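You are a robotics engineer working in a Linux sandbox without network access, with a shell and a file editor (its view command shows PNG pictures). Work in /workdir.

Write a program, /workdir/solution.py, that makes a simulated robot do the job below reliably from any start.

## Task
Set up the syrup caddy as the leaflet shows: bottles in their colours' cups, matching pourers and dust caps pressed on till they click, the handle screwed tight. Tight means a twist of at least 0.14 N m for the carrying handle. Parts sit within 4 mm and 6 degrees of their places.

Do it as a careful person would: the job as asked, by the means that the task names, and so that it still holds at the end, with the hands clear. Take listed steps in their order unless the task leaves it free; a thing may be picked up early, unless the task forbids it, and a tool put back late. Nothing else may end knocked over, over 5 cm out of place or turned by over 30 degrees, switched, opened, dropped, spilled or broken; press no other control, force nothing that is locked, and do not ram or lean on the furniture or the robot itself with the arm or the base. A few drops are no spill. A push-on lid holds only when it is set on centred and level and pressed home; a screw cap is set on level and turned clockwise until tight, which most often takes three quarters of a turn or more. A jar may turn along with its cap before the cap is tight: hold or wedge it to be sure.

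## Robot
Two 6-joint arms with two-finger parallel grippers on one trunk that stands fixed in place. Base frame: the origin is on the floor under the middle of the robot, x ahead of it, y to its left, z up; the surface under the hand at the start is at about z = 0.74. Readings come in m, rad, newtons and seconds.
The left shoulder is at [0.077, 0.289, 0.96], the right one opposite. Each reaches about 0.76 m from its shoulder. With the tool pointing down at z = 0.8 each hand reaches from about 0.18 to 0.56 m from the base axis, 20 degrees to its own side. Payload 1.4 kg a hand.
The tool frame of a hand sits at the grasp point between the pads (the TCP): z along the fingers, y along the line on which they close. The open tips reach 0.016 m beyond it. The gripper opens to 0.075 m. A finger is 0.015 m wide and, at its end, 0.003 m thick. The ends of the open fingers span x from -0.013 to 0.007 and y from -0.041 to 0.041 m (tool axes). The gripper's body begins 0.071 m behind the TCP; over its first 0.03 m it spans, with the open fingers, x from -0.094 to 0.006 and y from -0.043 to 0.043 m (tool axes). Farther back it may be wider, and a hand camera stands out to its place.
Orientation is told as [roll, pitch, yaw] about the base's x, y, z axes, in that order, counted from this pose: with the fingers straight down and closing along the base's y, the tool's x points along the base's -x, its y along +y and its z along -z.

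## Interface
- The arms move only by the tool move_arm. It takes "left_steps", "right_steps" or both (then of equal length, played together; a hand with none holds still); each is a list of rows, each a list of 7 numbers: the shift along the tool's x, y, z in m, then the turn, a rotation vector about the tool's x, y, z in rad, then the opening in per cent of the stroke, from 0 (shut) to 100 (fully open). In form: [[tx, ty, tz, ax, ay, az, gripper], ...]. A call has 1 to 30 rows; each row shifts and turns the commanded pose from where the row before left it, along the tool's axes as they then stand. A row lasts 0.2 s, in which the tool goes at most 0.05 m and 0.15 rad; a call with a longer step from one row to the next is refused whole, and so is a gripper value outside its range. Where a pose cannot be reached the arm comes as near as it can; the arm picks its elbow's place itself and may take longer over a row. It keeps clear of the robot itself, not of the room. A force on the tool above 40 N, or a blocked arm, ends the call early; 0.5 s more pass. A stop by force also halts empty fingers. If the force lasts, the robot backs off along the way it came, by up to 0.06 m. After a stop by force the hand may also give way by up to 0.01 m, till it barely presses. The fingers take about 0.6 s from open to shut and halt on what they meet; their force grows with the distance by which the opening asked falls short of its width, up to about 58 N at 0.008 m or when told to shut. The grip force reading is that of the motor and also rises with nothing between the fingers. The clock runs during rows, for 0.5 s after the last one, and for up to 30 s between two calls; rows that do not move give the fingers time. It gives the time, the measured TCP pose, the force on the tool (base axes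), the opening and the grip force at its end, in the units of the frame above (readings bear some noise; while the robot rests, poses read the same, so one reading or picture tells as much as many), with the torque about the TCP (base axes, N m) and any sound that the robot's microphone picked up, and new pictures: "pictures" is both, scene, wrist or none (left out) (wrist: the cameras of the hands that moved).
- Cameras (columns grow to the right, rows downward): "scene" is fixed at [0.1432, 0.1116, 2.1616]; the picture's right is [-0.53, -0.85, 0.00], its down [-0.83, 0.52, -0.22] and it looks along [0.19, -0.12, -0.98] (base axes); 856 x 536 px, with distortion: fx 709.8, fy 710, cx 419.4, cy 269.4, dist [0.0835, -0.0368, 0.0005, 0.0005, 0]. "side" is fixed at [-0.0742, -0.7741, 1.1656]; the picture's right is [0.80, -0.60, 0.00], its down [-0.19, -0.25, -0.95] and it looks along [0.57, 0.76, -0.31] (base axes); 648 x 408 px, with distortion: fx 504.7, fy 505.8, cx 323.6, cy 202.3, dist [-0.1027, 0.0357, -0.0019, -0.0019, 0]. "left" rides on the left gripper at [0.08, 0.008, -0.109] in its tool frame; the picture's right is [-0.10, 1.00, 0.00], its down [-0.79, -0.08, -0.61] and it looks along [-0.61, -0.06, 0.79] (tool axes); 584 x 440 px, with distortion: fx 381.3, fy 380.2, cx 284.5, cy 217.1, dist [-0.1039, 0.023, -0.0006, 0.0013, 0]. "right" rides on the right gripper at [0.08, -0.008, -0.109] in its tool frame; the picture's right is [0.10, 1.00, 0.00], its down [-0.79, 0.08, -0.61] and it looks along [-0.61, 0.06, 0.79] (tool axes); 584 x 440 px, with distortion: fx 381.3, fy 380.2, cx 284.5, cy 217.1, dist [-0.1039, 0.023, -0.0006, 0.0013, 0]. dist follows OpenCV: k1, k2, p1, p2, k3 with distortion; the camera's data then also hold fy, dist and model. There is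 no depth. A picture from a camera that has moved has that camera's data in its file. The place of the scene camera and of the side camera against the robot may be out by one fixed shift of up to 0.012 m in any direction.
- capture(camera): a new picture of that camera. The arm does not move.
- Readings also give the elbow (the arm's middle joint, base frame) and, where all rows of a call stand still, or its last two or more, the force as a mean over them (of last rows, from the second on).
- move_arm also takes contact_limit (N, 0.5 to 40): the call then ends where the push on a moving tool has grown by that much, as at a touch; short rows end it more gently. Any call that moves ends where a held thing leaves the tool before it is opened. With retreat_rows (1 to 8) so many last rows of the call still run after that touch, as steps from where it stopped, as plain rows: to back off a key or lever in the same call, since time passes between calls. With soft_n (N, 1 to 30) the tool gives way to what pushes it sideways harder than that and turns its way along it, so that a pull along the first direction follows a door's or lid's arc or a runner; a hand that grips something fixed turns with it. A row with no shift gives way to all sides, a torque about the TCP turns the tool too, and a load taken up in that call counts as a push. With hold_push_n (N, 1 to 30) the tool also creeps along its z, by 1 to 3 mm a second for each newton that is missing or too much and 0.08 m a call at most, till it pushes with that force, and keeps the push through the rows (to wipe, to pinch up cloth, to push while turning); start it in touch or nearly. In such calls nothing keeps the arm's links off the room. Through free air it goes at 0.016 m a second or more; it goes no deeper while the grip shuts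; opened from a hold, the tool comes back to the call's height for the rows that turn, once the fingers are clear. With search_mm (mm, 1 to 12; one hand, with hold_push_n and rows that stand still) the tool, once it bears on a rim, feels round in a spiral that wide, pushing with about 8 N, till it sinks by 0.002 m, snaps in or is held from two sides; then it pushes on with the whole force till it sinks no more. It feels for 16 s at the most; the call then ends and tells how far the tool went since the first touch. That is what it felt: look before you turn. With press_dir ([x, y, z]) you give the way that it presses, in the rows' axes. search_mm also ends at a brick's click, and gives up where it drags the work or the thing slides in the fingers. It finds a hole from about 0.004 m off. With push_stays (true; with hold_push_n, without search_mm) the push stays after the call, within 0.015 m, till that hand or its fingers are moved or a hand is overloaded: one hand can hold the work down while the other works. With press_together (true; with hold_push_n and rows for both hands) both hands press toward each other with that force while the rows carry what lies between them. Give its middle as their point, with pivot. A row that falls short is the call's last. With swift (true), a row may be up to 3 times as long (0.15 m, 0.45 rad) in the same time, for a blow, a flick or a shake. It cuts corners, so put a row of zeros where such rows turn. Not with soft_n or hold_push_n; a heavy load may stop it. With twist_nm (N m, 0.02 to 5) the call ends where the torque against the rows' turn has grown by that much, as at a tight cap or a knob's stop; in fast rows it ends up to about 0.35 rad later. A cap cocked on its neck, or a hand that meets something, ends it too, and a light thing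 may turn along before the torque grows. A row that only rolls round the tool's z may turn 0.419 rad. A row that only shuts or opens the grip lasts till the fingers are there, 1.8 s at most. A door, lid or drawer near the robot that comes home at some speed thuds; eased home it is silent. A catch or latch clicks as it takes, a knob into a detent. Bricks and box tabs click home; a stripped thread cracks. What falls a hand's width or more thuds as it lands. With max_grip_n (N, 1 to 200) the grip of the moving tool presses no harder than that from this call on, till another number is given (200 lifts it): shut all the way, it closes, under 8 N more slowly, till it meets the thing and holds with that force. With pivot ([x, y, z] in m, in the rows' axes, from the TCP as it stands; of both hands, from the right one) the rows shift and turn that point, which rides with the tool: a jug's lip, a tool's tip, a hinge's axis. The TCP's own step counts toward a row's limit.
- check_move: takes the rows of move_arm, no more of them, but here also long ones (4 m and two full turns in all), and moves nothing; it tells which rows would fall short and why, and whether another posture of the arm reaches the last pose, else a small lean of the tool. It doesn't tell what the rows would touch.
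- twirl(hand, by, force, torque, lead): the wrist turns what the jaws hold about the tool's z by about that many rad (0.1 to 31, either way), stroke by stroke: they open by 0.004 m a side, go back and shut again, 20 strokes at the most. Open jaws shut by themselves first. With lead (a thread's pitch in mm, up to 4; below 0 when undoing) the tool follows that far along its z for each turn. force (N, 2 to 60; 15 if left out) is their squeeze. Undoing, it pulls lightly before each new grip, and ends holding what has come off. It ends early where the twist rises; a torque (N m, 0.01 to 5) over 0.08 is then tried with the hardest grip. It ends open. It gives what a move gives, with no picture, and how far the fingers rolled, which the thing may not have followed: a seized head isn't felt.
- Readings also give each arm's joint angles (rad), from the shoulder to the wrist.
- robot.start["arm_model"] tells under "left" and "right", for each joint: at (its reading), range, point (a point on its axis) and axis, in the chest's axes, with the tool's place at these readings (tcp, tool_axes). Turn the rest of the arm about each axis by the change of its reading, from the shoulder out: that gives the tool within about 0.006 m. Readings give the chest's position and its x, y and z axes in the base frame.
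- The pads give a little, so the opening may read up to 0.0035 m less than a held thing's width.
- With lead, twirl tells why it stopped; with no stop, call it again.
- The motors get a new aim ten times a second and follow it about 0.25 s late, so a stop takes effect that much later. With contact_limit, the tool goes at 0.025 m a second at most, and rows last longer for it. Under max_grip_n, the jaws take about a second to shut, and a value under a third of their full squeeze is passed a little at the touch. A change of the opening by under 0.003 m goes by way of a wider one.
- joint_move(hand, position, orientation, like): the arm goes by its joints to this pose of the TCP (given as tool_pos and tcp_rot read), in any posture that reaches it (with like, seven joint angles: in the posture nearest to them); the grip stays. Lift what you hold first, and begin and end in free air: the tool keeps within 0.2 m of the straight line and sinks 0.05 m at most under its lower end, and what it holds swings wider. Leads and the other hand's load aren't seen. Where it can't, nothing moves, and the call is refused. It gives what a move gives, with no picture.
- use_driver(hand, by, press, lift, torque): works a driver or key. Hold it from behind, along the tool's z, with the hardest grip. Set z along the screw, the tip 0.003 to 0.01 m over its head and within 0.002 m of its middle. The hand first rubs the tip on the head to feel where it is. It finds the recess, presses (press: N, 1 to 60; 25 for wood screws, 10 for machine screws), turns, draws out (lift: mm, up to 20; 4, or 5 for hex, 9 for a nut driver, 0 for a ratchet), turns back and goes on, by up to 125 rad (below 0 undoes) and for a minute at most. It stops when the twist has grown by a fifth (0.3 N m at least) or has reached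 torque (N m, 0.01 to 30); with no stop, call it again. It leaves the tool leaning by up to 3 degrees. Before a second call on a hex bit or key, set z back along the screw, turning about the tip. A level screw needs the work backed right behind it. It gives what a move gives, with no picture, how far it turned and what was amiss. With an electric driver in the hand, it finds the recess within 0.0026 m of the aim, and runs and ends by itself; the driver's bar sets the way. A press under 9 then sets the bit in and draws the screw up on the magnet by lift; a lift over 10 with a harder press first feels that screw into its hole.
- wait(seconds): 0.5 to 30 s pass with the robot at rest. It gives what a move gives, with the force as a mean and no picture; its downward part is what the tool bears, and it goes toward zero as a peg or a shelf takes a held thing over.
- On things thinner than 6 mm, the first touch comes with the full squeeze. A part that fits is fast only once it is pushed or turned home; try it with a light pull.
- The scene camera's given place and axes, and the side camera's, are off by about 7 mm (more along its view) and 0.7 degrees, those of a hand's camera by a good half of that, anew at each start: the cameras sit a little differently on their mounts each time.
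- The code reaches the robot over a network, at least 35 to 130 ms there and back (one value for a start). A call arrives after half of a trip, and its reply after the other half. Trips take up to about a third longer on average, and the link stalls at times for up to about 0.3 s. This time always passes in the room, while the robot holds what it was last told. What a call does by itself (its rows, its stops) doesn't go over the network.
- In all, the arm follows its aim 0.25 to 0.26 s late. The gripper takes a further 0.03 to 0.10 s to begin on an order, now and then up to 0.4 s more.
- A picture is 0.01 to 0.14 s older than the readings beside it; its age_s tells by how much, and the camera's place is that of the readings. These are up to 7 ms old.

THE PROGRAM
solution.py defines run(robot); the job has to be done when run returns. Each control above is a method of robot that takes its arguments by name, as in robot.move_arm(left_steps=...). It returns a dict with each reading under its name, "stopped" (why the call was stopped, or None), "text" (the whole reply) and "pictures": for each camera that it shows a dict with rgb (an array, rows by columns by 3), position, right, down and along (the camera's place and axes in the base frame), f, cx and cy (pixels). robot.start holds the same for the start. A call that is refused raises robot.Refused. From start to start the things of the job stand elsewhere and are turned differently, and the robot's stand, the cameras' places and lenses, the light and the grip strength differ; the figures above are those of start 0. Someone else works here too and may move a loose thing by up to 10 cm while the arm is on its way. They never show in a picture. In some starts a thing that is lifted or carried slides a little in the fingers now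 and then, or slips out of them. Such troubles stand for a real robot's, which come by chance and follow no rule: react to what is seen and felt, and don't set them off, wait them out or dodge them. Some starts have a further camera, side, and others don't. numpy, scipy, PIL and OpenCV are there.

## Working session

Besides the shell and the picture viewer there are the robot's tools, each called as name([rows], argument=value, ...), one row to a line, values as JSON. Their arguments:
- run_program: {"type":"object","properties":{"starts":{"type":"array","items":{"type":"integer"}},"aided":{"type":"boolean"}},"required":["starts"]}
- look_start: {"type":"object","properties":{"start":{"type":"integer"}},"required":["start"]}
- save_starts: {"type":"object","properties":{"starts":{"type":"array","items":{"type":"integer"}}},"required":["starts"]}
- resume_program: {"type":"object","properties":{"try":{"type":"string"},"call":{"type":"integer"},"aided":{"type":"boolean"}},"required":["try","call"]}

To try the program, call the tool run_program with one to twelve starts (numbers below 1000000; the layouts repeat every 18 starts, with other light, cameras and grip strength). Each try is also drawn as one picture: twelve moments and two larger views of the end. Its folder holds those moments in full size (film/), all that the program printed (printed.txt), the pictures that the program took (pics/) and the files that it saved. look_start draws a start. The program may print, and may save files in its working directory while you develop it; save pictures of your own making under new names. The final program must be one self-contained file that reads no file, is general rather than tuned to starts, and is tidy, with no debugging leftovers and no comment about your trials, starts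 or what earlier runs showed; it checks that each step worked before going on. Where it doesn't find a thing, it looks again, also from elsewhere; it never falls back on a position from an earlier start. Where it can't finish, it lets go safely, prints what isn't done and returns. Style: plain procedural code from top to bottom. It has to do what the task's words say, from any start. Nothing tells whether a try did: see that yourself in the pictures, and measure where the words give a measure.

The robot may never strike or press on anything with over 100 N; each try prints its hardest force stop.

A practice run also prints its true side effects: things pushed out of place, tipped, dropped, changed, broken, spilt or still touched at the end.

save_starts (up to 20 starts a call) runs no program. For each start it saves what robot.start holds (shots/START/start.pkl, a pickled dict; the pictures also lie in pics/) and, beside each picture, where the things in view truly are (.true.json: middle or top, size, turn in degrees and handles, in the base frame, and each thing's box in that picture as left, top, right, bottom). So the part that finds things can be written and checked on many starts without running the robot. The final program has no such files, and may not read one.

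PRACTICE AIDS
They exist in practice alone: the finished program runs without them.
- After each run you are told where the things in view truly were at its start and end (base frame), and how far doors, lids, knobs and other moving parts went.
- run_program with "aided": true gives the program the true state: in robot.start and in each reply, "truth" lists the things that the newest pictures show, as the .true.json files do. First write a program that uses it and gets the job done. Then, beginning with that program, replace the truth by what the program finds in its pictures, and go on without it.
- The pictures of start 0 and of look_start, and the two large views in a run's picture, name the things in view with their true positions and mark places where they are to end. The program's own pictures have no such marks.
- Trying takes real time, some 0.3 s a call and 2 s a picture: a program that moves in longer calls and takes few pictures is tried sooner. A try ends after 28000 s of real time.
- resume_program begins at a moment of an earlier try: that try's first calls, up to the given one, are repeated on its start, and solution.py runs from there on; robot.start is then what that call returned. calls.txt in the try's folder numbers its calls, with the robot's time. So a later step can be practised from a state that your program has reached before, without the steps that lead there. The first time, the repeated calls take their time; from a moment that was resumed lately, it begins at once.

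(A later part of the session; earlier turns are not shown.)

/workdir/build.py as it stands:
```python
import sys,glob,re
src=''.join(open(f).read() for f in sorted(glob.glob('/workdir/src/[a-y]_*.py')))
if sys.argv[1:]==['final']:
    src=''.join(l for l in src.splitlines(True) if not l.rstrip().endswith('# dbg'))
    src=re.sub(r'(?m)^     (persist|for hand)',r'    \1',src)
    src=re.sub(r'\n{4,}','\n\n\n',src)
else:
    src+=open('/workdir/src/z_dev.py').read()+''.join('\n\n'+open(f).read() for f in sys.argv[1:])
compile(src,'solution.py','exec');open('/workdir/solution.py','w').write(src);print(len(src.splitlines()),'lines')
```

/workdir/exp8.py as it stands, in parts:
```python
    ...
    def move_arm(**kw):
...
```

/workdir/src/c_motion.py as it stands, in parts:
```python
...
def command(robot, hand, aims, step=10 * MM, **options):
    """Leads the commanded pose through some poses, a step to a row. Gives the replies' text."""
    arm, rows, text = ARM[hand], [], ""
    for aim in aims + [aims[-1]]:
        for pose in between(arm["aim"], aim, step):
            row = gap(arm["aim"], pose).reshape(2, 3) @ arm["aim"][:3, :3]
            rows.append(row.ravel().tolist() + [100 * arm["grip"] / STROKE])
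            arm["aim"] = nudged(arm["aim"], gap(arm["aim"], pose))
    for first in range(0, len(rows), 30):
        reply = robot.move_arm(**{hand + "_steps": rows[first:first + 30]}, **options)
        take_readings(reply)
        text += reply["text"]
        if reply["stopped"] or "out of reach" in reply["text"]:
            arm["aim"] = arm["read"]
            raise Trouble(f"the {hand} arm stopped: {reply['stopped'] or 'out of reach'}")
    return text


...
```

run_program(starts=[45,46,47,48,49,50,51,52,53,54,55,56])

```text
start 45: the program ran to its end; ended at 1365 s after 1137 calls; force stops 0; side effects: none; picture: runs/021_start45/film.png
truly, at the start (base frame, m): syrup caddy base middle [0.585, 0.061, 0.762], turned -87.0 degrees; red syrup bottle middle [0.368, 0.307, 0.801], turned -106.0 degrees; green syrup bottle middle [0.623, 0.252, 0.801], turned -103.0 degrees; yellow syrup bottle middle [0.446, 0.462, 0.801], turned -73.0 degrees; blue syrup bottle middle [0.392, 0.146, 0.801], turned -113.0 degrees; purple syrup bottle middle [0.488, 0.295, 0.801], turned -68.0 degrees; red pourer middle [0.537, -0.27, 0.785], turned -66.0 degrees; red dust cap middle [0.532, -0.385, 0.782], turned -66.0 degrees; green pourer middle [0.578, -0.365, 0.785], turned -66.0 degrees; green dust cap middle [0.47, -0.242, 0.782], turned -66.0 degrees; yellow pourer middle [0.495, -0.175, 0.785], turned -66.0 degrees; yellow dust cap middle [0.512, -0.338, 0.782], turned -66.0 degrees; blue pourer middle [0.516, -0.222, 0.785], turned -66.0 degrees; blue dust cap middle [0.449, -0.195, 0.782], turned -66.0 degrees; purple pourer middle [0.557, -0.318, 0.785], turned -66.0 degrees; purple dust cap middle [0.491, -0.29, 0.782], turned -66.0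 degrees
truly, at the end (base frame, m): syrup caddy base middle [0.417, -0.002, 0.762], turned -87.0 degrees; red syrup bottle middle [0.351, -0.006, 0.823], turned -155.0 degrees; green syrup bottle middle [0.401, -0.067, 0.823], turned -128.0 degrees; yellow syrup bottle middle [0.475, -0.038, 0.823], turned -135.0 degrees; blue syrup bottle middle [0.47, 0.04, 0.823], turned -117.0 degrees; purple syrup bottle middle [0.394, 0.061, 0.823], turned -50.0 degrees; red pourer middle [0.351, -0.006, 0.899], turned -27.0 degrees; red dust cap middle [0.351, -0.006, 0.928], turned -10.0 degrees; green pourer middle [0.401, -0.067, 0.899], turned 27.0 degrees; green dust cap middle [0.401, -0.067, 0.928], turned -41.0 degrees; yellow pourer middle [0.475, -0.038, 0.899], turned -47.0 degrees; yellow dust cap middle [0.475, -0.038, 0.928], turned -29.0 degrees; blue pourer middle [0.47, 0.04, 0.899], turned -40.0 degrees; blue dust cap middle [0.47, 0.04, 0.928], turned -42.0 degrees; purple pourer middle [0.394, 0.061, 0.899], turned 31.0 degrees; purple dust cap middle [0.394, 0.061, 0.928], turned 28.0 degrees
The caddy is set up.

start 46: the program ran to its end; ended at 1750 s after 1424 calls; force stops 0; side effects: none; picture: runs/021_start46/film.png
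truly, at the start (base frame, m): syrup caddy base middle [0.607, 0.034, 0.762], turned -123.0 degrees; red syrup bottle middle [0.355, 0.239, 0.801], turned -85.0 degrees; green syrup bottle middle [0.685, 0.231, 0.801], turned -82.0 degrees; yellow syrup bottle middle [0.528, 0.293, 0.801], turned -81.0 degrees; blue syrup bottle middle [0.396, 0.161, 0.801], turned -64.0 degrees; purple syrup bottle middle [0.627, 0.42, 0.801], turned -98.0 degrees; red pourer middle [0.521, -0.278, 0.785], turned -99.0 degrees; red dust cap middle [0.456, -0.373, 0.782], turned -99.0 degrees; green pourer middle [0.505, -0.381, 0.785], turned -99.0 degrees; green dust cap middle [0.48, -0.219, 0.782], turned -99.0 degrees; yellow pourer middle [0.537, -0.175, 0.785], turned -99.0 degrees; yellow dust cap middle [0.464, -0.322, 0.782], turned -99.0 degrees; blue pourer middle [0.529, -0.227, 0.785], turned -99.0 degrees; blue dust cap middle [0.488, -0.168, 0.782], turned -99.0 degrees; purple pourer middle [0.513, -0.329, 0.785], turned -99.0 degrees; purple dust cap middle [0.472, -0.27, 0.782], turned -99.0 degrees
truly, at the end (base frame, m): syrup caddy base middle [0.421, -0.003, 0.762], turned -132.0 degrees; red syrup bottle middle [0.372, 0.044, 0.823], turned -113.0 degrees; green syrup bottle middle [0.363, -0.036, 0.823], turned -124.0 degrees; yellow syrup bottle middle [0.436, -0.069, 0.823], turned -173.0 degrees; blue syrup bottle middle [0.49, -0.011, 0.823], turned -78.0 degrees; purple syrup bottle middle [0.451, 0.059, 0.823], turned -141.0 degrees; red pourer middle [0.372, 0.044, 0.899], turned 0.0 degrees; red dust cap middle [0.372, 0.044, 0.928], turned -10.0 degrees; green pourer middle [0.363, -0.036, 0.899], turned -47.0 degrees; green dust cap middle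 [0.363, -0.036, 0.928], turned -68.0 degrees; yellow pourer middle [0.436, -0.069, 0.899], turned -80.0 degrees; yellow dust cap middle [0.436, -0.069, 0.928], turned -63.0 degrees; blue pourer middle [0.49, -0.011, 0.899], turned -63.0 degrees; blue dust cap middle [0.49, -0.011, 0.928], turned -64.0 degrees; purple pourer middle [0.451, 0.059, 0.899], turned -53.0 degrees; purple dust cap middle [0.451, 0.059, 0.928], turned -53.0 degrees
Setback: the handle's stud won't go into the nut
Setback: the handle's stud won't go into the nut
The caddy is set up.

start 47: the program ran to its end; ended at 1443 s after 1205 calls; force stops 0; side effects: none; picture: runs/021_start47/film.png
truly, at the start (base frame, m): syrup caddy base middle [0.632, -0.091, 0.762], turned -80.0 degrees; red syrup bottle middle [0.497, 0.208, 0.801], turned -116.0 degrees; green syrup bottle middle [0.638, 0.154, 0.801], turned -70.0 degrees; yellow syrup bottle middle [0.525, 0.31, 0.801], turned -51.0 degrees; blue syrup bottle middle [0.467, 0.023, 0.801], turned -105.0 degrees; purple syrup bottle middle [0.679, 0.246, 0.801], turned -96.0 degrees; red pourer middle [0.486, -0.38, 0.785], turned -101.0 degrees; red dust cap middle [0.417, -0.472, 0.782], turned -101.0 degrees; green pourer middle [0.466, -0.482, 0.785], turned -101.0 degrees; green dust cap middle [0.447, -0.319, 0.782], turned -101.0 degrees; yellow pourer middle [0.506, -0.278, 0.785], turned -101.0 degrees; yellow dust cap middle [0.427, -0.421, 0.782], turned -101.0 degrees; blue pourer middle [0.496, -0.329, 0.785], turned -101.0 degrees; blue dust cap middle [0.457, -0.268, 0.782], turned -101.0 degrees; purple pourer middle [0.476, -0.431, 0.785], turned -101.0 degrees; purple dust cap middle [0.437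, -0.37, 0.782], turned -101.0 degrees
truly, at the end (base frame, m): syrup caddy base middle [0.418, -0.01, 0.762], turned -84.0 degrees; red syrup bottle middle [0.351, -0.017, 0.823], turned -153.0 degrees; green syrup bottle middle [0.405, -0.076, 0.823], turned -104.0 degrees; yellow syrup bottle middle [0.477, -0.044, 0.823], turned -92.0 degrees; blue syrup bottle middle [0.468, 0.036, 0.823], turned -111.0 degrees; purple syrup bottle middle [0.391, 0.053, 0.823], turned -146.0 degrees; red pourer middle [0.351, -0.017, 0.899], turned -48.0 degrees; red dust cap middle [0.351, -0.017, 0.928], turned -33.0 degrees; green pourer middle [0.405, -0.076, 0.899], turned -49.0 degrees; green dust cap middle [0.405, -0.076, 0.928], turned -66.0 degrees; yellow pourer middle [0.477, -0.044, 0.899], turned -74.0 degrees; yellow dust cap middle [0.477, -0.044, 0.928], turned -52.0 degrees; blue pourer middle [0.468, 0.036, 0.899], turned -60.0 degrees; blue dust cap middle [0.468, 0.036, 0.928], turned -61.0 degrees; purple pourer middle [0.391, 0.053, 0.899], turned 24.0 degrees; purple dust cap middle [0.391, 0.053, 0.928], turned 15.0 degrees
The caddy is set up.

start 48: the program ran to its end; ended at 1366 s after 1135 calls; force stops 0; side effects: none; picture: runs/021_start48/film.png
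truly, at the start (base frame, m): syrup caddy base middle [0.544, -0.024, 0.762], turned -84.0 degrees; red syrup bottle middle [0.386, 0.162, 0.801], turned -123.0 degrees; green syrup bottle middle [0.65, 0.227, 0.801], turned -99.0 degrees; yellow syrup bottle middle [0.527, 0.359, 0.801], turned -85.0 degrees; blue syrup bottle middle [0.471, 0.144, 0.801], turned -103.0 degrees; purple syrup bottle middle [0.577, 0.263, 0.801], turned -98.0 degrees; red pourer middle [0.439, -0.318, 0.785], turned -85.0 degrees; red dust cap middle [0.399, -0.426, 0.782], turned -85.0 degrees; green pourer middle [0.449, -0.421, 0.785], turned -85.0 degrees; green dust cap middle [0.385, -0.271, 0.782], turned -85.0 degrees; yellow pourer middle [0.43, -0.214, 0.785], turned -85.0 degrees; yellow dust cap middle [0.394, -0.374, 0.782], turned -85.0 degrees; blue pourer middle [0.434, -0.266, 0.785], turned -85.0 degrees; blue dust cap middle [0.38, -0.219, 0.782], turned -85.0 degrees; purple pourer middle [0.444, -0.37, 0.785], turned -85.0 degrees; purple dust cap middle [0.39, -0.322, 0.782], turned -85.0 degrees
truly, at the end (base frame, m): syrup caddy base middle [0.417, 0.0, 0.762], turned -84.0 degrees; red syrup bottle middle [0.35, -0.006, 0.823], turned -147.0 degrees; green syrup bottle middle [0.403, -0.065, 0.823], turned -126.0 degrees; yellow syrup bottle middle [0.476, -0.034, 0.823], turned -131.0 degrees; blue syrup bottle middle [0.466, 0.046, 0.823], turned -119.0 degrees; purple syrup bottle middle [0.39, 0.062, 0.823], turned -130.0 degrees; red pourer middle [0.35, -0.006, 0.899], turned -35.0 degrees; red dust cap middle [0.35, -0.006, 0.928], turned -20.0 degrees; green pourer middle [0.403, -0.065, 0.899], turned -28.0 degrees; green dust cap middle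 [0.403, -0.065, 0.928], turned -56.0 degrees; yellow pourer middle [0.476, -0.034, 0.899], turned -68.0 degrees; yellow dust cap middle [0.476, -0.034, 0.928], turned -52.0 degrees; blue pourer middle [0.466, 0.046, 0.899], turned -49.0 degrees; blue dust cap middle [0.466, 0.046, 0.928], turned -59.0 degrees; purple pourer middle [0.39, 0.062, 0.899], turned 28.0 degrees; purple dust cap middle [0.39, 0.062, 0.928], turned 26.0 degrees
The caddy is set up.

start 49: the program ran to its end; ended at 1422 s after 1147 calls; force stops 0; side effects: none; picture: runs/021_start49/film.png
truly, at the start (base frame, m): syrup caddy base middle [0.585, 0.06, 0.762], turned -101.0 degrees; red syrup bottle middle [0.494, 0.316, 0.801], turned -53.0 degrees; green syrup bottle middle [0.609, 0.296, 0.801], turned -64.0 degrees; yellow syrup bottle middle [0.448, 0.47, 0.801], turned -81.0 degrees; blue syrup bottle middle [0.513, 0.23, 0.801], turned -79.0 degrees; purple syrup bottle middle [0.552, 0.413, 0.801], turned -65.0 degrees; red pourer middle [0.563, -0.285, 0.785], turned -107.0 degrees; red dust cap middle [0.485, -0.37, 0.782], turned -107.0 degrees; green pourer middle [0.533, -0.384, 0.785], turned -107.0 degrees; green dust cap middle [0.531, -0.22, 0.782], turned -107.0 degrees; yellow pourer middle [0.594, -0.185, 0.785], turned -107.0 degrees; yellow dust cap middle [0.5, -0.32, 0.782], turned -107.0 degrees; blue pourer middle [0.578, -0.235, 0.785], turned -107.0 degrees; blue dust cap middle [0.546, -0.171, 0.782], turned -107.0 degrees; purple pourer middle [0.548, -0.335, 0.785], turned -107.0 degrees; purple dust cap middle [0.515, -0.27, 0.782], turned -107.0 degrees
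truly, at the end (base frame, m): syrup caddy base middle [0.417, -0.001, 0.762], turned -101.0 degrees; red syrup bottle middle [0.352, 0.012, 0.823], turned -101.0 degrees; green syrup bottle middle [0.386, -0.06, 0.823], turned -107.0 degrees; yellow syrup bottle middle [0.465, -0.051, 0.823], turned -146.0 degrees; blue syrup bottle middle [0.479, 0.028, 0.823], turned -115.0 degrees; purple syrup bottle middle [0.409, 0.066, 0.823], turned -113.0 degrees; red pourer middle [0.352, 0.012, 0.899], turned -61.0 degrees; red dust cap middle [0.352, 0.012, 0.928], turned -62.0 degrees; green pourer middle [0.386, -0.06, 0.899], turned -62.0 degrees; green dust cap middle [0.386, -0.06, 0.928], turned -80.0 degrees; yellow pourer middle [0.465, -0.051, 0.899], turned -86.0 degrees; yellow dust cap middle [0.465, -0.051, 0.928], turned -66.0 degrees; blue pourer middle [0.479, 0.028, 0.899], turned -60.0 degrees; blue dust cap middle [0.479, 0.028, 0.928], turned -60.0 degrees; purple pourer middle [0.409, 0.066, 0.899], turned 8.0 degrees; purple dust cap middle [0.409, 0.066, 0.928], turned -46.0 degrees
The caddy is set up.

start 50: the program ran to its end; ended at 1458 s after 1170 calls; force stops 0; side effects: none; picture: runs/021_start50/film.png
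truly, at the start (base frame, m): syrup caddy base middle [0.631, -0.006, 0.762], turned -97.0 degrees; red syrup bottle middle [0.402, 0.191, 0.801], turned -69.0 degrees; green syrup bottle middle [0.572, 0.259, 0.801], turned -77.0 degrees; yellow syrup bottle middle [0.57, 0.42, 0.801], turned -74.0 degrees; blue syrup bottle middle [0.507, 0.171, 0.801], turned -72.0 degrees; purple syrup bottle middle [0.694, 0.291, 0.801], turned -96.0 degrees; red pourer middle [0.49, -0.282, 0.785], turned -70.0 degrees; red dust cap middle [0.477, -0.397, 0.782], turned -70.0 degrees; green pourer middle [0.525, -0.38, 0.785], turned -70.0 degrees; green dust cap middle [0.425, -0.25, 0.782], turned -70.0 degrees; yellow pourer middle [0.455, -0.184, 0.785], turned -70.0 degrees; yellow dust cap middle [0.46, -0.348, 0.782], turned -70.0 degrees; blue pourer middle [0.472, -0.233, 0.785], turned -70.0 degrees; blue dust cap middle [0.408, -0.201, 0.782], turned -70.0 degrees; purple pourer middle [0.507, -0.331, 0.785], turned -70.0 degrees; purple dust cap middle [0.443, -0.299, 0.782], turned -70.0 degrees
truly, at the end (base frame, m): syrup caddy base middle [0.419, 0.0, 0.762], turned -95.0 degrees; red syrup bottle middle [0.352, 0.005, 0.823], turned -91.0 degrees; green syrup bottle middle [0.393, -0.062, 0.823], turned -115.0 degrees; yellow syrup bottle middle [0.471, -0.044, 0.823], turned -127.0 degrees; blue syrup bottle middle [0.478, 0.035, 0.823], turned -89.0 degrees; purple syrup bottle middle [0.405, 0.066, 0.823], turned -130.0 degrees; red pourer middle [0.352, 0.005, 0.899], turned -27.0 degrees; red dust cap middle [0.352, 0.005, 0.928], turned -9.0 degrees; green pourer middle [0.393, -0.062, 0.899], turned -24.0 degrees; green dust cap middle [0.393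, -0.062, 0.928], turned -43.0 degrees; yellow pourer middle [0.471, -0.044, 0.899], turned -54.0 degrees; yellow dust cap middle [0.471, -0.044, 0.928], turned -31.0 degrees; blue pourer middle [0.478, 0.035, 0.899], turned -45.0 degrees; blue dust cap middle [0.478, 0.035, 0.928], turned -48.0 degrees; purple pourer middle [0.405, 0.066, 0.899], turned 29.0 degrees; purple dust cap middle [0.405, 0.066, 0.928], turned -35.0 degrees
The caddy is set up.

start 51: the program ran to its end; ended at 1384 s after 1134 calls; force stops 0; side effects: none; picture: runs/021_start51/film.png
truly, at the start (base frame, m): syrup caddy base middle [0.537, 0.039, 0.762], turned -80.0 degrees; red syrup bottle middle [0.454, 0.331, 0.801], turned -98.0 degrees; green syrup bottle middle [0.625, 0.233, 0.801], turned -71.0 degrees; yellow syrup bottle middle [0.502, 0.479, 0.801], turned -60.0 degrees; blue syrup bottle middle [0.541, 0.207, 0.801], turned -109.0 degrees; purple syrup bottle middle [0.63, 0.403, 0.801], turned -77.0 degrees; red pourer middle [0.532, -0.253, 0.785], turned -91.0 degrees; red dust cap middle [0.48, -0.356, 0.782], turned -91.0 degrees; green pourer middle [0.53, -0.357, 0.785], turned -91.0 degrees; green dust cap middle [0.484, -0.2, 0.782], turned -91.0 degrees; yellow pourer middle [0.535, -0.149, 0.785], turned -91.0 degrees; yellow dust cap middle [0.481, -0.304, 0.782], turned -91.0 degrees; blue pourer middle [0.534, -0.201, 0.785], turned -91.0 degrees; blue dust cap middle [0.485, -0.148, 0.782], turned -91.0 degrees; purple pourer middle [0.531, -0.305, 0.785], turned -91.0 degrees; purple dust cap middle [0.482, -0.252, 0.782], turned -91.0 degrees
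truly, at the end (base frame, m): syrup caddy base middle [0.425, 0.002, 0.762], turned -80.0 degrees; red syrup bottle middle [0.359, -0.009, 0.823], turned -152.0 degrees; green syrup bottle middle [0.417, -0.066, 0.823], turned -80.0 degrees; yellow syrup bottle middle [0.487, -0.027, 0.823], turned -120.0 degrees; blue syrup bottle middle [0.474, 0.051, 0.823], turned -137.0 degrees; purple syrup bottle middle [0.395, 0.062, 0.823], turned -137.0 degrees; red pourer middle [0.359, -0.009, 0.899], turned -54.0 degrees; red dust cap middle [0.359, -0.009, 0.928], turned -68.0 degrees; green pourer middle [0.417, -0.066, 0.899], turned -49.0 degrees; green dust cap middle [0.417, -0.066, 0.928], turned -66.0 degrees; yellow pourer middle [0.487, -0.027, 0.899], turned -76.0 degrees; yellow dust cap middle [0.487, -0.027, 0.928], turned -58.0 degrees; blue pourer middle [0.474, 0.051, 0.899], turned -59.0 degrees; blue dust cap middle [0.474, 0.051, 0.928], turned -59.0 degrees; purple pourer middle [0.395, 0.062, 0.899], turned 5.0 degrees; purple dust cap middle [0.395, 0.062, 0.928], turned 10.0 degrees
The caddy is set up.

start 52: the program ran to its end; ended at 1380 s after 1142 calls; force stops 0; side effects: none; picture: runs/021_start52/film.png
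truly, at the start (base frame, m): syrup caddy base middle [0.532, -0.041, 0.762], turned -73.0 degrees; red syrup bottle middle [0.393, 0.152, 0.801], turned -103.0 degrees; green syrup bottle middle [0.601, 0.187, 0.801], turned -76.0 degrees; yellow syrup bottle middle [0.467, 0.353, 0.801], turned -68.0 degrees; blue syrup bottle middle [0.528, 0.136, 0.801], turned -71.0 degrees; purple syrup bottle middle [0.582, 0.302, 0.801], turned -53.0 degrees; red pourer middle [0.492, -0.34, 0.785], turned -84.0 degrees; red dust cap middle [0.453, -0.449, 0.782], turned -84.0 degrees; green pourer middle [0.503, -0.443, 0.785], turned -84.0 degrees; green dust cap middle [0.437, -0.293, 0.782], turned -84.0 degrees; yellow pourer middle [0.481, -0.236, 0.785], turned -84.0 degrees; yellow dust cap middle [0.447, -0.397, 0.782], turned -84.0 degrees; blue pourer middle [0.486, -0.288, 0.785], turned -84.0 degrees; blue dust cap middle [0.431, -0.242, 0.782], turned -84.0 degrees; purple pourer middle [0.497, -0.392, 0.785], turned -84.0 degrees; purple dust cap middle [0.442, -0.345, 0.782], turned -84.0 degrees
truly, at the end (base frame, m): syrup caddy base middle [0.423, 0.001, 0.762], turned -75.0 degrees; red syrup bottle middle [0.358, -0.017, 0.823], turned -129.0 degrees; green syrup bottle middle [0.42, -0.066, 0.823], turned -82.0 degrees; yellow syrup bottle middle [0.487, -0.024, 0.823], turned -114.0 degrees; blue syrup bottle middle [0.467, 0.054, 0.823], turned -89.0 degrees; purple syrup bottle middle [0.387, 0.059, 0.823], turned -98.0 degrees; red pourer middle [0.358, -0.017, 0.899], turned -34.0 degrees; red dust cap middle [0.358, -0.017, 0.928], turned -18.0 degrees; green pourer middle [0.42, -0.066, 0.899], turned 15.0 degrees; green dust cap middle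 [0.42, -0.066, 0.928], turned -52.0 degrees; yellow pourer middle [0.487, -0.024, 0.899], turned -60.0 degrees; yellow dust cap middle [0.487, -0.024, 0.928], turned -48.0 degrees; blue pourer middle [0.467, 0.054, 0.899], turned -43.0 degrees; blue dust cap middle [0.467, 0.054, 0.928], turned -52.0 degrees; purple pourer middle [0.387, 0.059, 0.899], turned 29.0 degrees; purple dust cap middle [0.387, 0.059, 0.928], turned 25.0 degrees
The caddy is set up.

start 53: the program ran to its end; ended at 1462 s after 1141 calls; force stops 0; side effects: none; picture: runs/021_start53/film.png
truly, at the start (base frame, m): syrup caddy base middle [0.535, -0.008, 0.762], turned -107.0 degrees; red syrup bottle middle [0.408, 0.283, 0.801], turned -76.0 degrees; green syrup bottle middle [0.677, 0.182, 0.801], turned -73.0 degrees; yellow syrup bottle middle [0.37, 0.374, 0.801], turned -122.0 degrees; blue syrup bottle middle [0.535, 0.212, 0.801], turned -126.0 degrees; purple syrup bottle middle [0.552, 0.31, 0.801], turned -113.0 degrees; red pourer middle [0.473, -0.298, 0.785], turned -66.0 degrees; red dust cap middle [0.469, -0.413, 0.782], turned -66.0 degrees; green pourer middle [0.514, -0.393, 0.785], turned -66.0 degrees; green dust cap middle [0.406, -0.27, 0.782], turned -66.0 degrees; yellow pourer middle [0.431, -0.203, 0.785], turned -66.0 degrees; yellow dust cap middle [0.448, -0.366, 0.782], turned -66.0 degrees; blue pourer middle [0.452, -0.25, 0.785], turned -66.0 degrees; blue dust cap middle [0.385, -0.223, 0.782], turned -66.0 degrees; purple pourer middle [0.494, -0.346, 0.785], turned -66.0 degrees; purple dust cap middle [0.427, -0.318, 0.782], turned -66.0 degrees
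truly, at the end (base frame, m): syrup caddy base middle [0.402, 0.002, 0.762], turned -108.0 degrees; red syrup bottle middle [0.339, 0.024, 0.823], turned -118.0 degrees; green syrup bottle middle [0.364, -0.053, 0.823], turned -111.0 degrees; yellow syrup bottle middle [0.442, -0.053, 0.823], turned -176.0 degrees; blue syrup bottle middle [0.466, 0.023, 0.823], turned 174.0 degrees; purple syrup bottle middle [0.401, 0.07, 0.823], turned -141.0 degrees; red pourer middle [0.339, 0.024, 0.899], turned -18.0 degrees; red dust cap middle [0.339, 0.024, 0.928], turned -1.0 degrees; green pourer middle [0.364, -0.053, 0.899], turned 37.0 degrees; green dust cap middle [0.364, -0.053, 0.928], turned -33.0 degrees; yellow pourer middle [0.442, -0.053, 0.899], turned -47.0 degrees; yellow dust cap middle [0.442, -0.053, 0.928], turned -23.0 degrees; blue pourer middle [0.466, 0.023, 0.899], turned -40.0 degrees; blue dust cap middle [0.466, 0.023, 0.928], turned -42.0 degrees; purple pourer middle [0.401, 0.07, 0.899], turned 21.0 degrees; purple dust cap middle [0.401, 0.07, 0.928], turned 13.0 degrees
The caddy is set up.

start 54: the program ran to its end; ended at 1440 s after 1169 calls; force stops 0; side effects: none; picture: runs/021_start54/film.png
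truly, at the start (base frame, m): syrup caddy base middle [0.588, 0.07, 0.762], turned -91.0 degrees; red syrup bottle middle [0.475, 0.231, 0.801], turned -84.0 degrees; green syrup bottle middle [0.622, 0.26, 0.801], turned -94.0 degrees; yellow syrup bottle middle [0.468, 0.339, 0.801], turned -102.0 degrees; blue syrup bottle middle [0.552, 0.223, 0.801], turned -91.0 degrees; purple syrup bottle middle [0.664, 0.351, 0.801], turned -118.0 degrees; red pourer middle [0.538, -0.252, 0.785], turned -78.0 degrees; red dust cap middle [0.511, -0.364, 0.782], turned -78.0 degrees; green pourer middle [0.56, -0.354, 0.785], turned -78.0 degrees; green dust cap middle [0.479, -0.211, 0.782], turned -78.0 degrees; yellow pourer middle [0.517, -0.15, 0.785], turned -78.0 degrees; yellow dust cap middle [0.5, -0.313, 0.782], turned -78.0 degrees; blue pourer middle [0.527, -0.201, 0.785], turned -78.0 degrees; blue dust cap middle [0.468, -0.16, 0.782], turned -78.0 degrees; purple pourer middle [0.549, -0.303, 0.785], turned -78.0 degrees; purple dust cap middle [0.489, -0.262, 0.782], turned -78.0 degrees
truly, at the end (base frame, m): syrup caddy base middle [0.407, 0.005, 0.762], turned -87.0 degrees; red syrup bottle middle [0.337, 0.001, 0.823], turned -121.0 degrees; green syrup bottle middle [0.39, -0.06, 0.823], turned -113.0 degrees; yellow syrup bottle middle [0.465, -0.032, 0.823], turned -146.0 degrees; blue syrup bottle middle [0.459, 0.047, 0.823], turned -127.0 degrees; purple syrup bottle middle [0.383, 0.069, 0.823], turned 178.0 degrees; red pourer middle [0.337, 0.001, 0.899], turned -35.0 degrees; red dust cap middle [0.337, 0.001, 0.928], turned -17.0 degrees; green pourer middle [0.39, -0.06, 0.899], turned -47.0 degrees; green dust cap middle [0.39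, -0.06, 0.928], turned -55.0 degrees; yellow pourer middle [0.465, -0.032, 0.899], turned -66.0 degrees; yellow dust cap middle [0.465, -0.032, 0.928], turned -47.0 degrees; blue pourer middle [0.459, 0.047, 0.899], turned -50.0 degrees; blue dust cap middle [0.459, 0.047, 0.928], turned -57.0 degrees; purple pourer middle [0.383, 0.069, 0.899], turned 30.0 degrees; purple dust cap middle [0.383, 0.069, 0.928], turned 25.0 degrees
The caddy is set up.

start 55: the program ran to its end; ended at 259 s after 182 calls; force stops 0; side effects: none; picture: runs/021_start55/film.png
truly, at the start (base frame, m): syrup caddy base middle [0.595, 0.023, 0.762], turned -87.0 degrees; red syrup bottle middle [0.491, 0.352, 0.801], turned -67.0 degrees; green syrup bottle middle [0.633, 0.294, 0.801], turned -87.0 degrees; yellow syrup bottle middle [0.364, 0.298, 0.801], turned -105.0 degrees; blue syrup bottle middle [0.562, 0.254, 0.801], turned -120.0 degrees; purple syrup bottle middle [0.684, 0.4, 0.801], turned -58.0 degrees; red pourer middle [0.491, -0.253, 0.785], turned -97.0 degrees; red dust cap middle [0.428, -0.351, 0.782], turned -97.0 degrees; green pourer middle [0.478, -0.357, 0.785], turned -97.0 degrees; green dust cap middle [0.447, -0.196, 0.782], turned -97.0 degrees; yellow pourer middle [0.503, -0.15, 0.785], turned -97.0 degrees; yellow dust cap middle [0.435, -0.299, 0.782], turned -97.0 degrees; blue pourer middle [0.497, -0.202, 0.785], turned -97.0 degrees; blue dust cap middle [0.454, -0.144, 0.782], turned -97.0 degrees; purple pourer middle [0.484, -0.305, 0.785], turned -97.0 degrees; purple dust cap middle [0.441, -0.247, 0.782], turned -97.0 degrees
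truly, at the end (base frame, m): syrup caddy base middle [0.429, 0.017, 0.762], turned -86.0 degrees; red syrup bottle middle [0.491, 0.352, 0.801], turned -67.0 degrees; green syrup bottle middle [0.657, 0.209, 0.762], turned -153.0 degrees; yellow syrup bottle middle [0.487, -0.021, 0.823], turned -140.0 degrees; blue syrup bottle middle [0.562, 0.254, 0.801], turned -120.0 degrees; purple syrup bottle middle [0.684, 0.4, 0.801], turned -58.0 degrees; red pourer middle [0.491, -0.253, 0.785], turned -97.0 degrees; red dust cap middle [0.428, -0.351, 0.782], turned -97.0 degrees; green pourer middle [0.478, -0.357, 0.785], turned -97.0 degrees; green dust cap middle [0.447, -0.196, 0.782], turned -97.0 degrees; yellow pourer middle [0.503, -0.15, 0.785], turned -97.0 degrees; yellow dust cap middle [0.435, -0.299, 0.782], turned -97.0 degrees; blue pourer middle [0.497, -0.202, 0.785], turned -97.0 degrees; blue dust cap middle [0.454, -0.144, 0.782], turned -97.0 degrees; purple pourer middle [0.484, -0.305, 0.785], turned -97.0 degrees; purple dust cap middle [0.441, -0.247, 0.782], turned -97.0 degrees
Setback: the green bottle slipped out of the fingers
Setback: the left arm stopped: stopped in row 8 (left hand): the held thing left the tool; the commanded pose is now the measured one
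Setback: there is no room to grip the green bottle where it lies
Setback: there is no room to grip the green bottle where it lies
Setback: there is no room to grip the green bottle where it lies
Giving up: too many setbacks
Not fitted: red bottle, green bottle, blue bottle, purple bottle, red pourer, green pourer, yellow pourer, blue pourer, purple pourer, red cap, green cap, yellow cap, blue cap, purple cap, handle

start 56: the program ran to its end; ended at 1481 s after 1178 calls; force stops 0; side effects: none; picture: runs/021_start56/film.png
truly, at the start (base frame, m): syrup caddy base middle [0.579, 0.066, 0.762], turned -79.0 degrees; red syrup bottle middle [0.481, 0.334, 0.801], turned -70.0 degrees; green syrup bottle middle [0.686, 0.261, 0.801], turned -112.0 degrees; yellow syrup bottle middle [0.407, 0.307, 0.801], turned -109.0 degrees; blue syrup bottle middle [0.595, 0.28, 0.801], turned -116.0 degrees; purple syrup bottle middle [0.649, 0.374, 0.801], turned -118.0 degrees; red pourer middle [0.506, -0.248, 0.785], turned -108.0 degrees; red dust cap middle [0.426, -0.331, 0.782], turned -108.0 degrees; green pourer middle [0.473, -0.347, 0.785], turned -108.0 degrees; green dust cap middle [0.474, -0.183, 0.782], turned -108.0 degrees; yellow pourer middle [0.538, -0.149, 0.785], turned -108.0 degrees; yellow dust cap middle [0.442, -0.282, 0.782], turned -108.0 degrees; blue pourer middle [0.522, -0.199, 0.785], turned -108.0 degrees; blue dust cap middle [0.491, -0.134, 0.782], turned -108.0 degrees; purple pourer middle [0.489, -0.297, 0.785], turned -108.0 degrees; purple dust cap middle [0.458, -0.232, 0.782], turned -108.0 degrees
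truly, at the end (base frame, m): syrup caddy base middle [0.4, 0.013, 0.762], turned -73.0 degrees; red syrup bottle middle [0.335, -0.006, 0.823], turned -123.0 degrees; green syrup bottle middle [0.399, -0.054, 0.823], turned -148.0 degrees; yellow syrup bottle middle [0.463, -0.01, 0.823], turned -147.0 degrees; blue syrup bottle middle [0.441, 0.066, 0.823], turned -156.0 degrees; purple syrup bottle middle [0.362, 0.07, 0.823], turned -168.0 degrees; red pourer middle [0.335, -0.006, 0.899], turned -67.0 degrees; red dust cap middle [0.335, -0.006, 0.928], turned -63.0 degrees; green pourer middle [0.399, -0.054, 0.899], turned -64.0 degrees; green dust cap middle [0.399, -0.054, 0.928], turned -89.0 degrees; yellow pourer middle [0.464, -0.01, 0.899], turned -91.0 degrees; yellow dust cap middle [0.464, -0.01, 0.928], turned -61.0 degrees; blue pourer middle [0.441, 0.066, 0.899], turned -57.0 degrees; blue dust cap middle [0.441, 0.066, 0.928], turned -96.0 degrees; purple pourer middle [0.362, 0.07, 0.899], turned 7.0 degrees; purple dust cap middle [0.362, 0.07, 0.928], turned -7.0 degrees
Setback: the red cup is not where it was
Setback: the right arm stopped: out of reach
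The caddy is set up.
```

View /workdir/runs/021_start55/film.png

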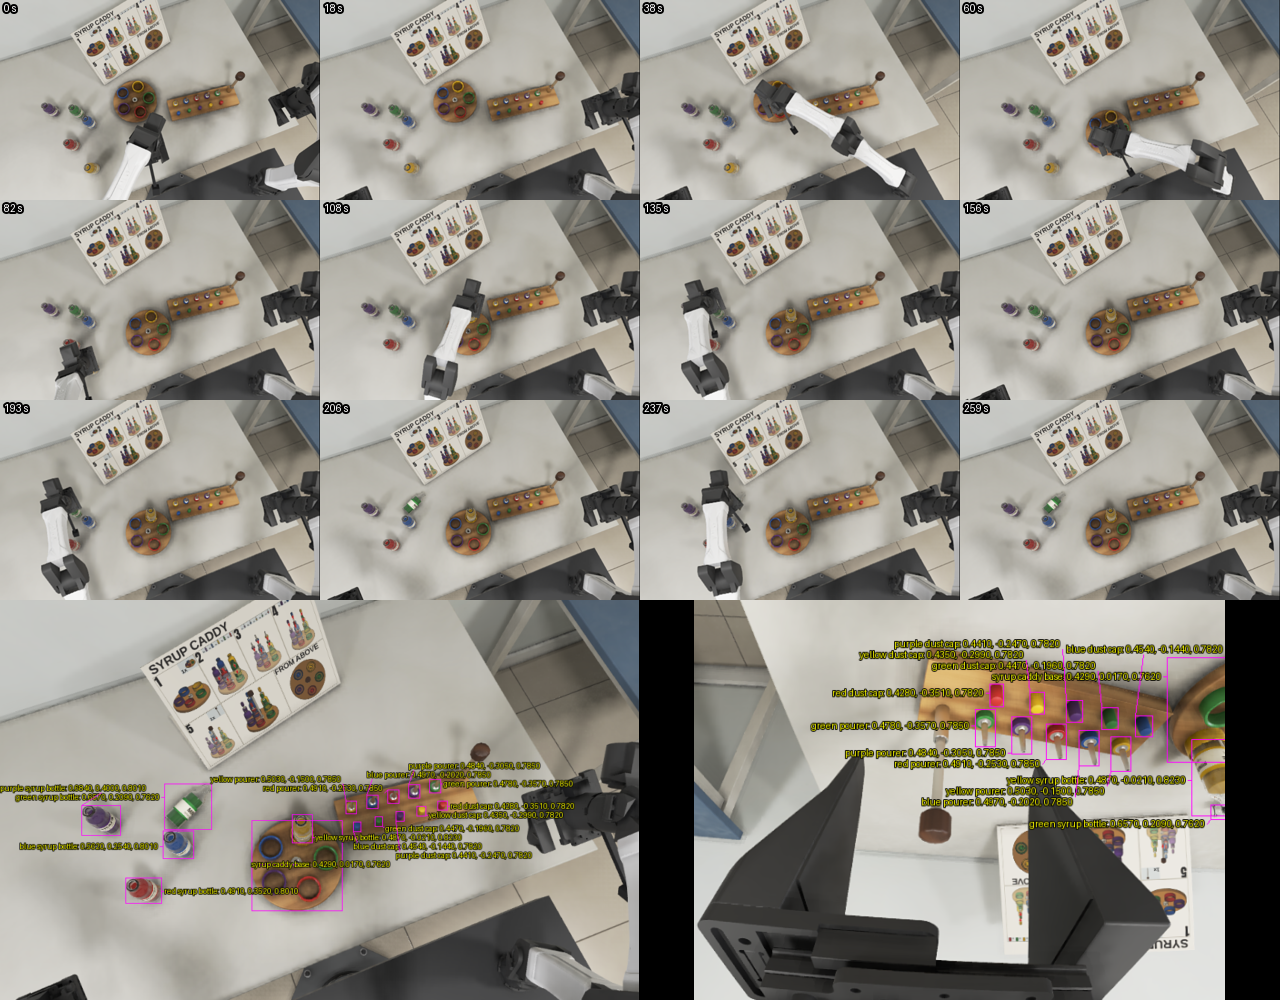

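```bash
cd /workdir; ls runs/021_start55; ls runs/021_start55/pics | grep png | tr '\n' ' '; sed -n 88,150p runs/021_start55/calls.txt | sed 's/move_arm/m/;s/ s / /' | tr '\n' ';'; cat mont.py
```

```text
calls.txt
film
film.png
pics
printed.txt
solution.py
000_left.png 000_right.png 000_scene.png 000_side.png 005_scene.png 007_left.png 011_left.png 014_left.png 018_right.png 022_right.png 025_right.png 029_scene.png 033_right.png 036_right.png 040_right.png 051_scene.png 054_left.png 058_left.png 062_left.png 070_left.png 074_left.png 077_left.png 109_left.png 113_left.png 116_left.png 120_left.png 134_scene.png 136_scene.png 139_left.png 143_left.png 146_left.png 150_left.png 153_left.png 157_left.png 167_left.png 175_scene.png 177_scene.png 180_left.png 183_left.png 188_scene.png 190_scene.png 193_left.png 196_left.png 201_scene.png 203_scene.png 206_left.png 209_left.png 88 119.1 m;89 121.5 m;90 122.6 wait;91 122.7 capture;92 127.1 m;93 128.2 wait;94 128.2 capture;95 131.0 m;96 132.1 wait;97 132.2 capture;98 135.2 m;99 136.3 wait;100 136.3 capture;101 137.6 m;102 138.5 m;103 139.5 m;104 140.7 m;105 142.3 m;106 144.6 m;107 146.2 wait;108 147.3 m;109 149.5 m;110 152.6 m;111 153.7 wait;112 153.7 capture;113 155.5 wait;114 155.6 capture;115 158.3 m;116 159.3 wait;117 159.4 capture;118 162.9 m;119 164.0 wait;120 164.3 capture;121 169.4 m;122 170.4 wait;123 170.5 capture;124 173.3 m;125 174.3 wait;126 174.4 capture;127 177.2 m;128 178.3 wait;129 178.4 capture;130 181.4 m;131 182.5 wait;132 182.5 capture;133 183.7 m;134 184.7 m;135 185.7 m;136 186.7 m;137 188.4 m;138 190.0 m;139 191.6 m;140 192.6 wait;141 192.7 capture;142 195.9 m;143 197.5 wait;144 198.7 m;145 200.7 m;146 203.3 m;147 204.4 wait;148 204.4 capture;149 206.2 wait;150 206.3 capture;import sys,cv2,numpy as np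,os
def mont(ims,cols,out='v/a.png',scale=1,labels=None):
    h=max(i.shape[0] for i in ims);w=max(i.shape[1] for i in ims);L=[]
    for k,i in enumerate(ims):
        c=np.zeros((h,w,3),np.uint8);c[:i.shape[0],:i.shape[1]]=i
        if scale!=1:c=cv2.resize(c,None,fx=scale,fy=scale,interpolation=cv2.INTER_CUBIC if scale>1 else cv2.INTER_AREA)
        if labels: cv2.putText(c,str(labels[k]),(4,16),0,.5,(255,0,255),1)
        L.append(c)
    while len(L)%cols:L.append(L[0]*0)
    cv2.imwrite(out,np.vstack([np.hstack(L[k:k+cols]) for k in range(0,len(L),cols)]))
if __name__=='__main__':
    fs=sys.argv[3:]
    ims=[cv2.imread(f) for f in fs]
    ims=[i[::-1,::-1] if ('left' in f or 'right' in f) else i for i,f in zip(ims,fs)]
    mont(ims,int(sys.argv[1]),scale=float(sys.argv[2]),labels=[os.path.basename(f)[:-4] for f in fs])
```

```bash
cd /workdir && P=runs/021_start55/pics; python3 mont.py 3 0.8 $P/062_left.png $P/070_left.png $P/120_left.png $P/143_left.png $P/157_left.png $P/167_left.png; cat > solution.py <<'E'
import numpy as np
from scipy.spatial.transform import Rotation
def run(robot):
    r=robot.start
    def show(r): print(r['time_s'],r['left_tool_pos'],r['left_tcp_rot'],r['left_opening'],r['left_gripper_force'],r['left_ft_force'],r.get('stopped'),[(t['centre'],t['tilt']) for t in r.get('truth') or [] if t['name']=='green syrup bottle'])
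    show(r)
    R=Rotation.from_euler('xyz',r['left_tcp_rot']).as_matrix()@np.diag([-1,1,-1])
    for k in range(6):
        d=(np.array([0,0,0.006*(k>0)])@R).tolist()
        r=robot.move_arm(left_steps=[d+[0,0,0,0],[0]*7],pictures='wrist');show(r)
    raise SystemError("probe only")
E
```

```text
(no output)
```

View /workdir/v/a.png

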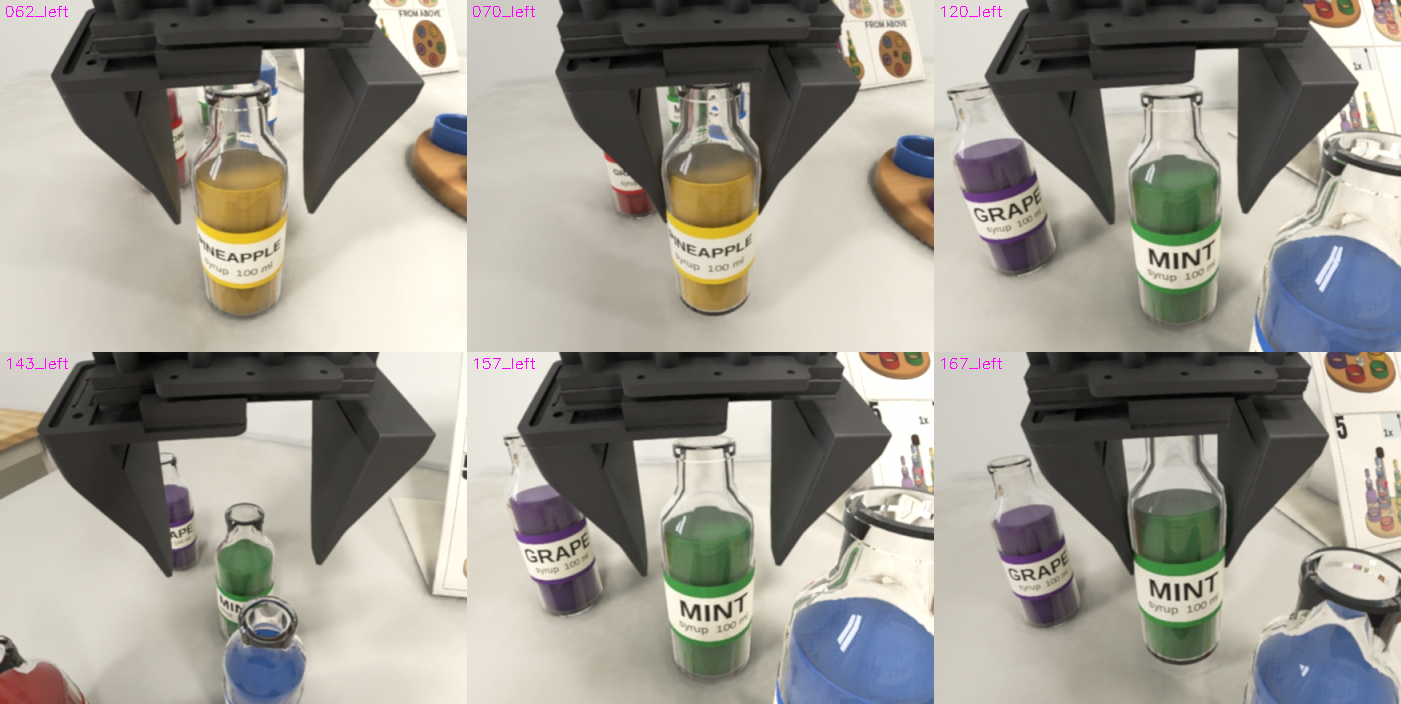

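resume_program(try="021_start55", call=104, aided=true)

```text
start 55: the program crashed; ended at 148 s after 6 calls; force stops 0; side effects: syrup green is still touched; picture: runs/022_start55/film.png
truly, at the start (base frame, m): syrup caddy base middle [0.595, 0.023, 0.762], turned -87.0 degrees; red syrup bottle middle [0.491, 0.352, 0.801], turned -67.0 degrees; green syrup bottle middle [0.633, 0.294, 0.801], turned -87.0 degrees; yellow syrup bottle middle [0.364, 0.298, 0.801], turned -105.0 degrees; blue syrup bottle middle [0.562, 0.254, 0.801], turned -120.0 degrees; purple syrup bottle middle [0.684, 0.4, 0.801], turned -58.0 degrees; red pourer middle [0.491, -0.253, 0.785], turned -97.0 degrees; red dust cap middle [0.428, -0.351, 0.782], turned -97.0 degrees; green pourer middle [0.478, -0.357, 0.785], turned -97.0 degrees; green dust cap middle [0.447, -0.196, 0.782], turned -97.0 degrees; yellow pourer middle [0.503, -0.15, 0.785], turned -97.0 degrees; yellow dust cap middle [0.435, -0.299, 0.782], turned -97.0 degrees; blue pourer middle [0.497, -0.202, 0.785], turned -97.0 degrees; blue dust cap middle [0.454, -0.144, 0.782], turned -97.0 degrees; purple pourer middle [0.484, -0.305, 0.785], turned -97.0 degrees; purple dust cap middle [0.441, -0.247, 0.782], turned -97.0 degrees
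truly, at the end (base frame, m): syrup caddy base middle [0.429, 0.017, 0.762], turned -86.0 degrees; red syrup bottle middle [0.491, 0.352, 0.801], turned -67.0 degrees; green syrup bottle middle [0.628, 0.295, 0.802], turned -79.0 degrees; yellow syrup bottle middle [0.487, -0.021, 0.823], turned -140.0 degrees; blue syrup bottle middle [0.562, 0.254, 0.801], turned -120.0 degrees; purple syrup bottle middle [0.684, 0.4, 0.801], turned -58.0 degrees; red pourer middle [0.491, -0.253, 0.785], turned -97.0 degrees; red dust cap middle [0.428, -0.351, 0.782], turned -97.0 degrees; green pourer middle [0.478, -0.357, 0.785], turned -97.0 degrees; green dust cap middle [0.447, -0.196, 0.782], turned -97.0 degrees; yellow pourer middle [0.503, -0.15, 0.785], turned -97.0 degrees; yellow dust cap middle [0.435, -0.299, 0.782], turned -97.0 degrees; blue pourer middle [0.497, -0.202, 0.785], turned -97.0 degrees; blue dust cap middle [0.454, -0.144, 0.782], turned -97.0 degrees; purple pourer middle [0.484, -0.305, 0.785], turned -97.0 degrees; purple dust cap middle [0.441, -0.247, 0.782], turned -97.0 degrees
140.7 [0.6346, 0.2937, 0.818] [-0.024, -0.487, 0.067] 0.0432 54.6 [-2.6, -0.6, 0.5] None [([0.633, 0.294, 0.801], 0)]
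141.7 [0.6347, 0.2937, 0.818] [-0.024, -0.487, 0.067] 0.0432 54.6 [-2.0, -1.0, 0.0] None [([0.633, 0.294, 0.801], 0)]
142.8 [0.6324, 0.2938, 0.8203] [-0.021, -0.476, 0.066] 0.0432 54.9 [3.4, 0.1, -1.3] None [([0.63, 0.295, 0.802], 1)]
143.8 [0.6315, 0.2936, 0.8232] [-0.021, -0.473, 0.065] 0.0432 54.4 [0.4, 0.5, -3.1] None [([0.629, 0.295, 0.805], 1)]
144.8 [0.6315, 0.2936, 0.83] [-0.021, -0.476, 0.066] 0.0432 54.7 [1.6, -0.1, -2.4] None [([0.629, 0.295, 0.812], 1)]
145.8 [0.6315, 0.2934, 0.8359] [-0.021, -0.475, 0.065] 0.0432 55.2 [-0.4, -0.2, -3.3] None [([0.629, 0.295, 0.817], 1)]
147.5 [0.6324, 0.2934, 0.8449] [-0.021, -0.48, 0.065] 0.0416 54.9 [-1.1, 0.9, -2.1] None [([0.628, 0.295, 0.802], 0)]
Traceback (most recent call last):
  File "solution.py", line 11, in run
    raise SystemError("probe only")
SystemError: probe only
```

```bash
cd /workdir && python3 build.py; cat runs/021_start56/printed.txt; ls runs/021_start56/pics | grep scene.png | tr '\n' ' '; ls runs/021_start46/pics | grep png | tail -75 | tr '\n' ' ' | sed 's/.png//g' | cut -c1-900
```

```text
1924 lines
Setback: the red cup is not where it was
Setback: the right arm stopped: out of reach
The caddy is set up.
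000_scene.png 005_scene.png 029_scene.png 043_scene.png 069_scene.png 624_left 653_right 655_left 658_right 661_right 664_right 671_right 674_right 676_left 679_right 681_left 701_right 704_left 707_right 710_right 713_right 719_right 722_right 724_left 727_right 729_left 750_right 752_left 755_right 758_right 761_right 768_right 771_right 774_left 777_right 779_left 802_right 804_left 807_right 810_right 813_right 822_right 825_right 827_left 830_right 832_left 858_right 860_left 863_left 867_right 870_right 873_right 882_right 885_right 887_left 891_right 893_left 896_right 898_left 909_right 911_left 914_right 916_left 931_right 933_left 936_right 938_left 951_right 953_left 956_right 958_left 973_right 977_scene 980_left 983_right 985_left 989_right 991_left 994_right 996_left 
```

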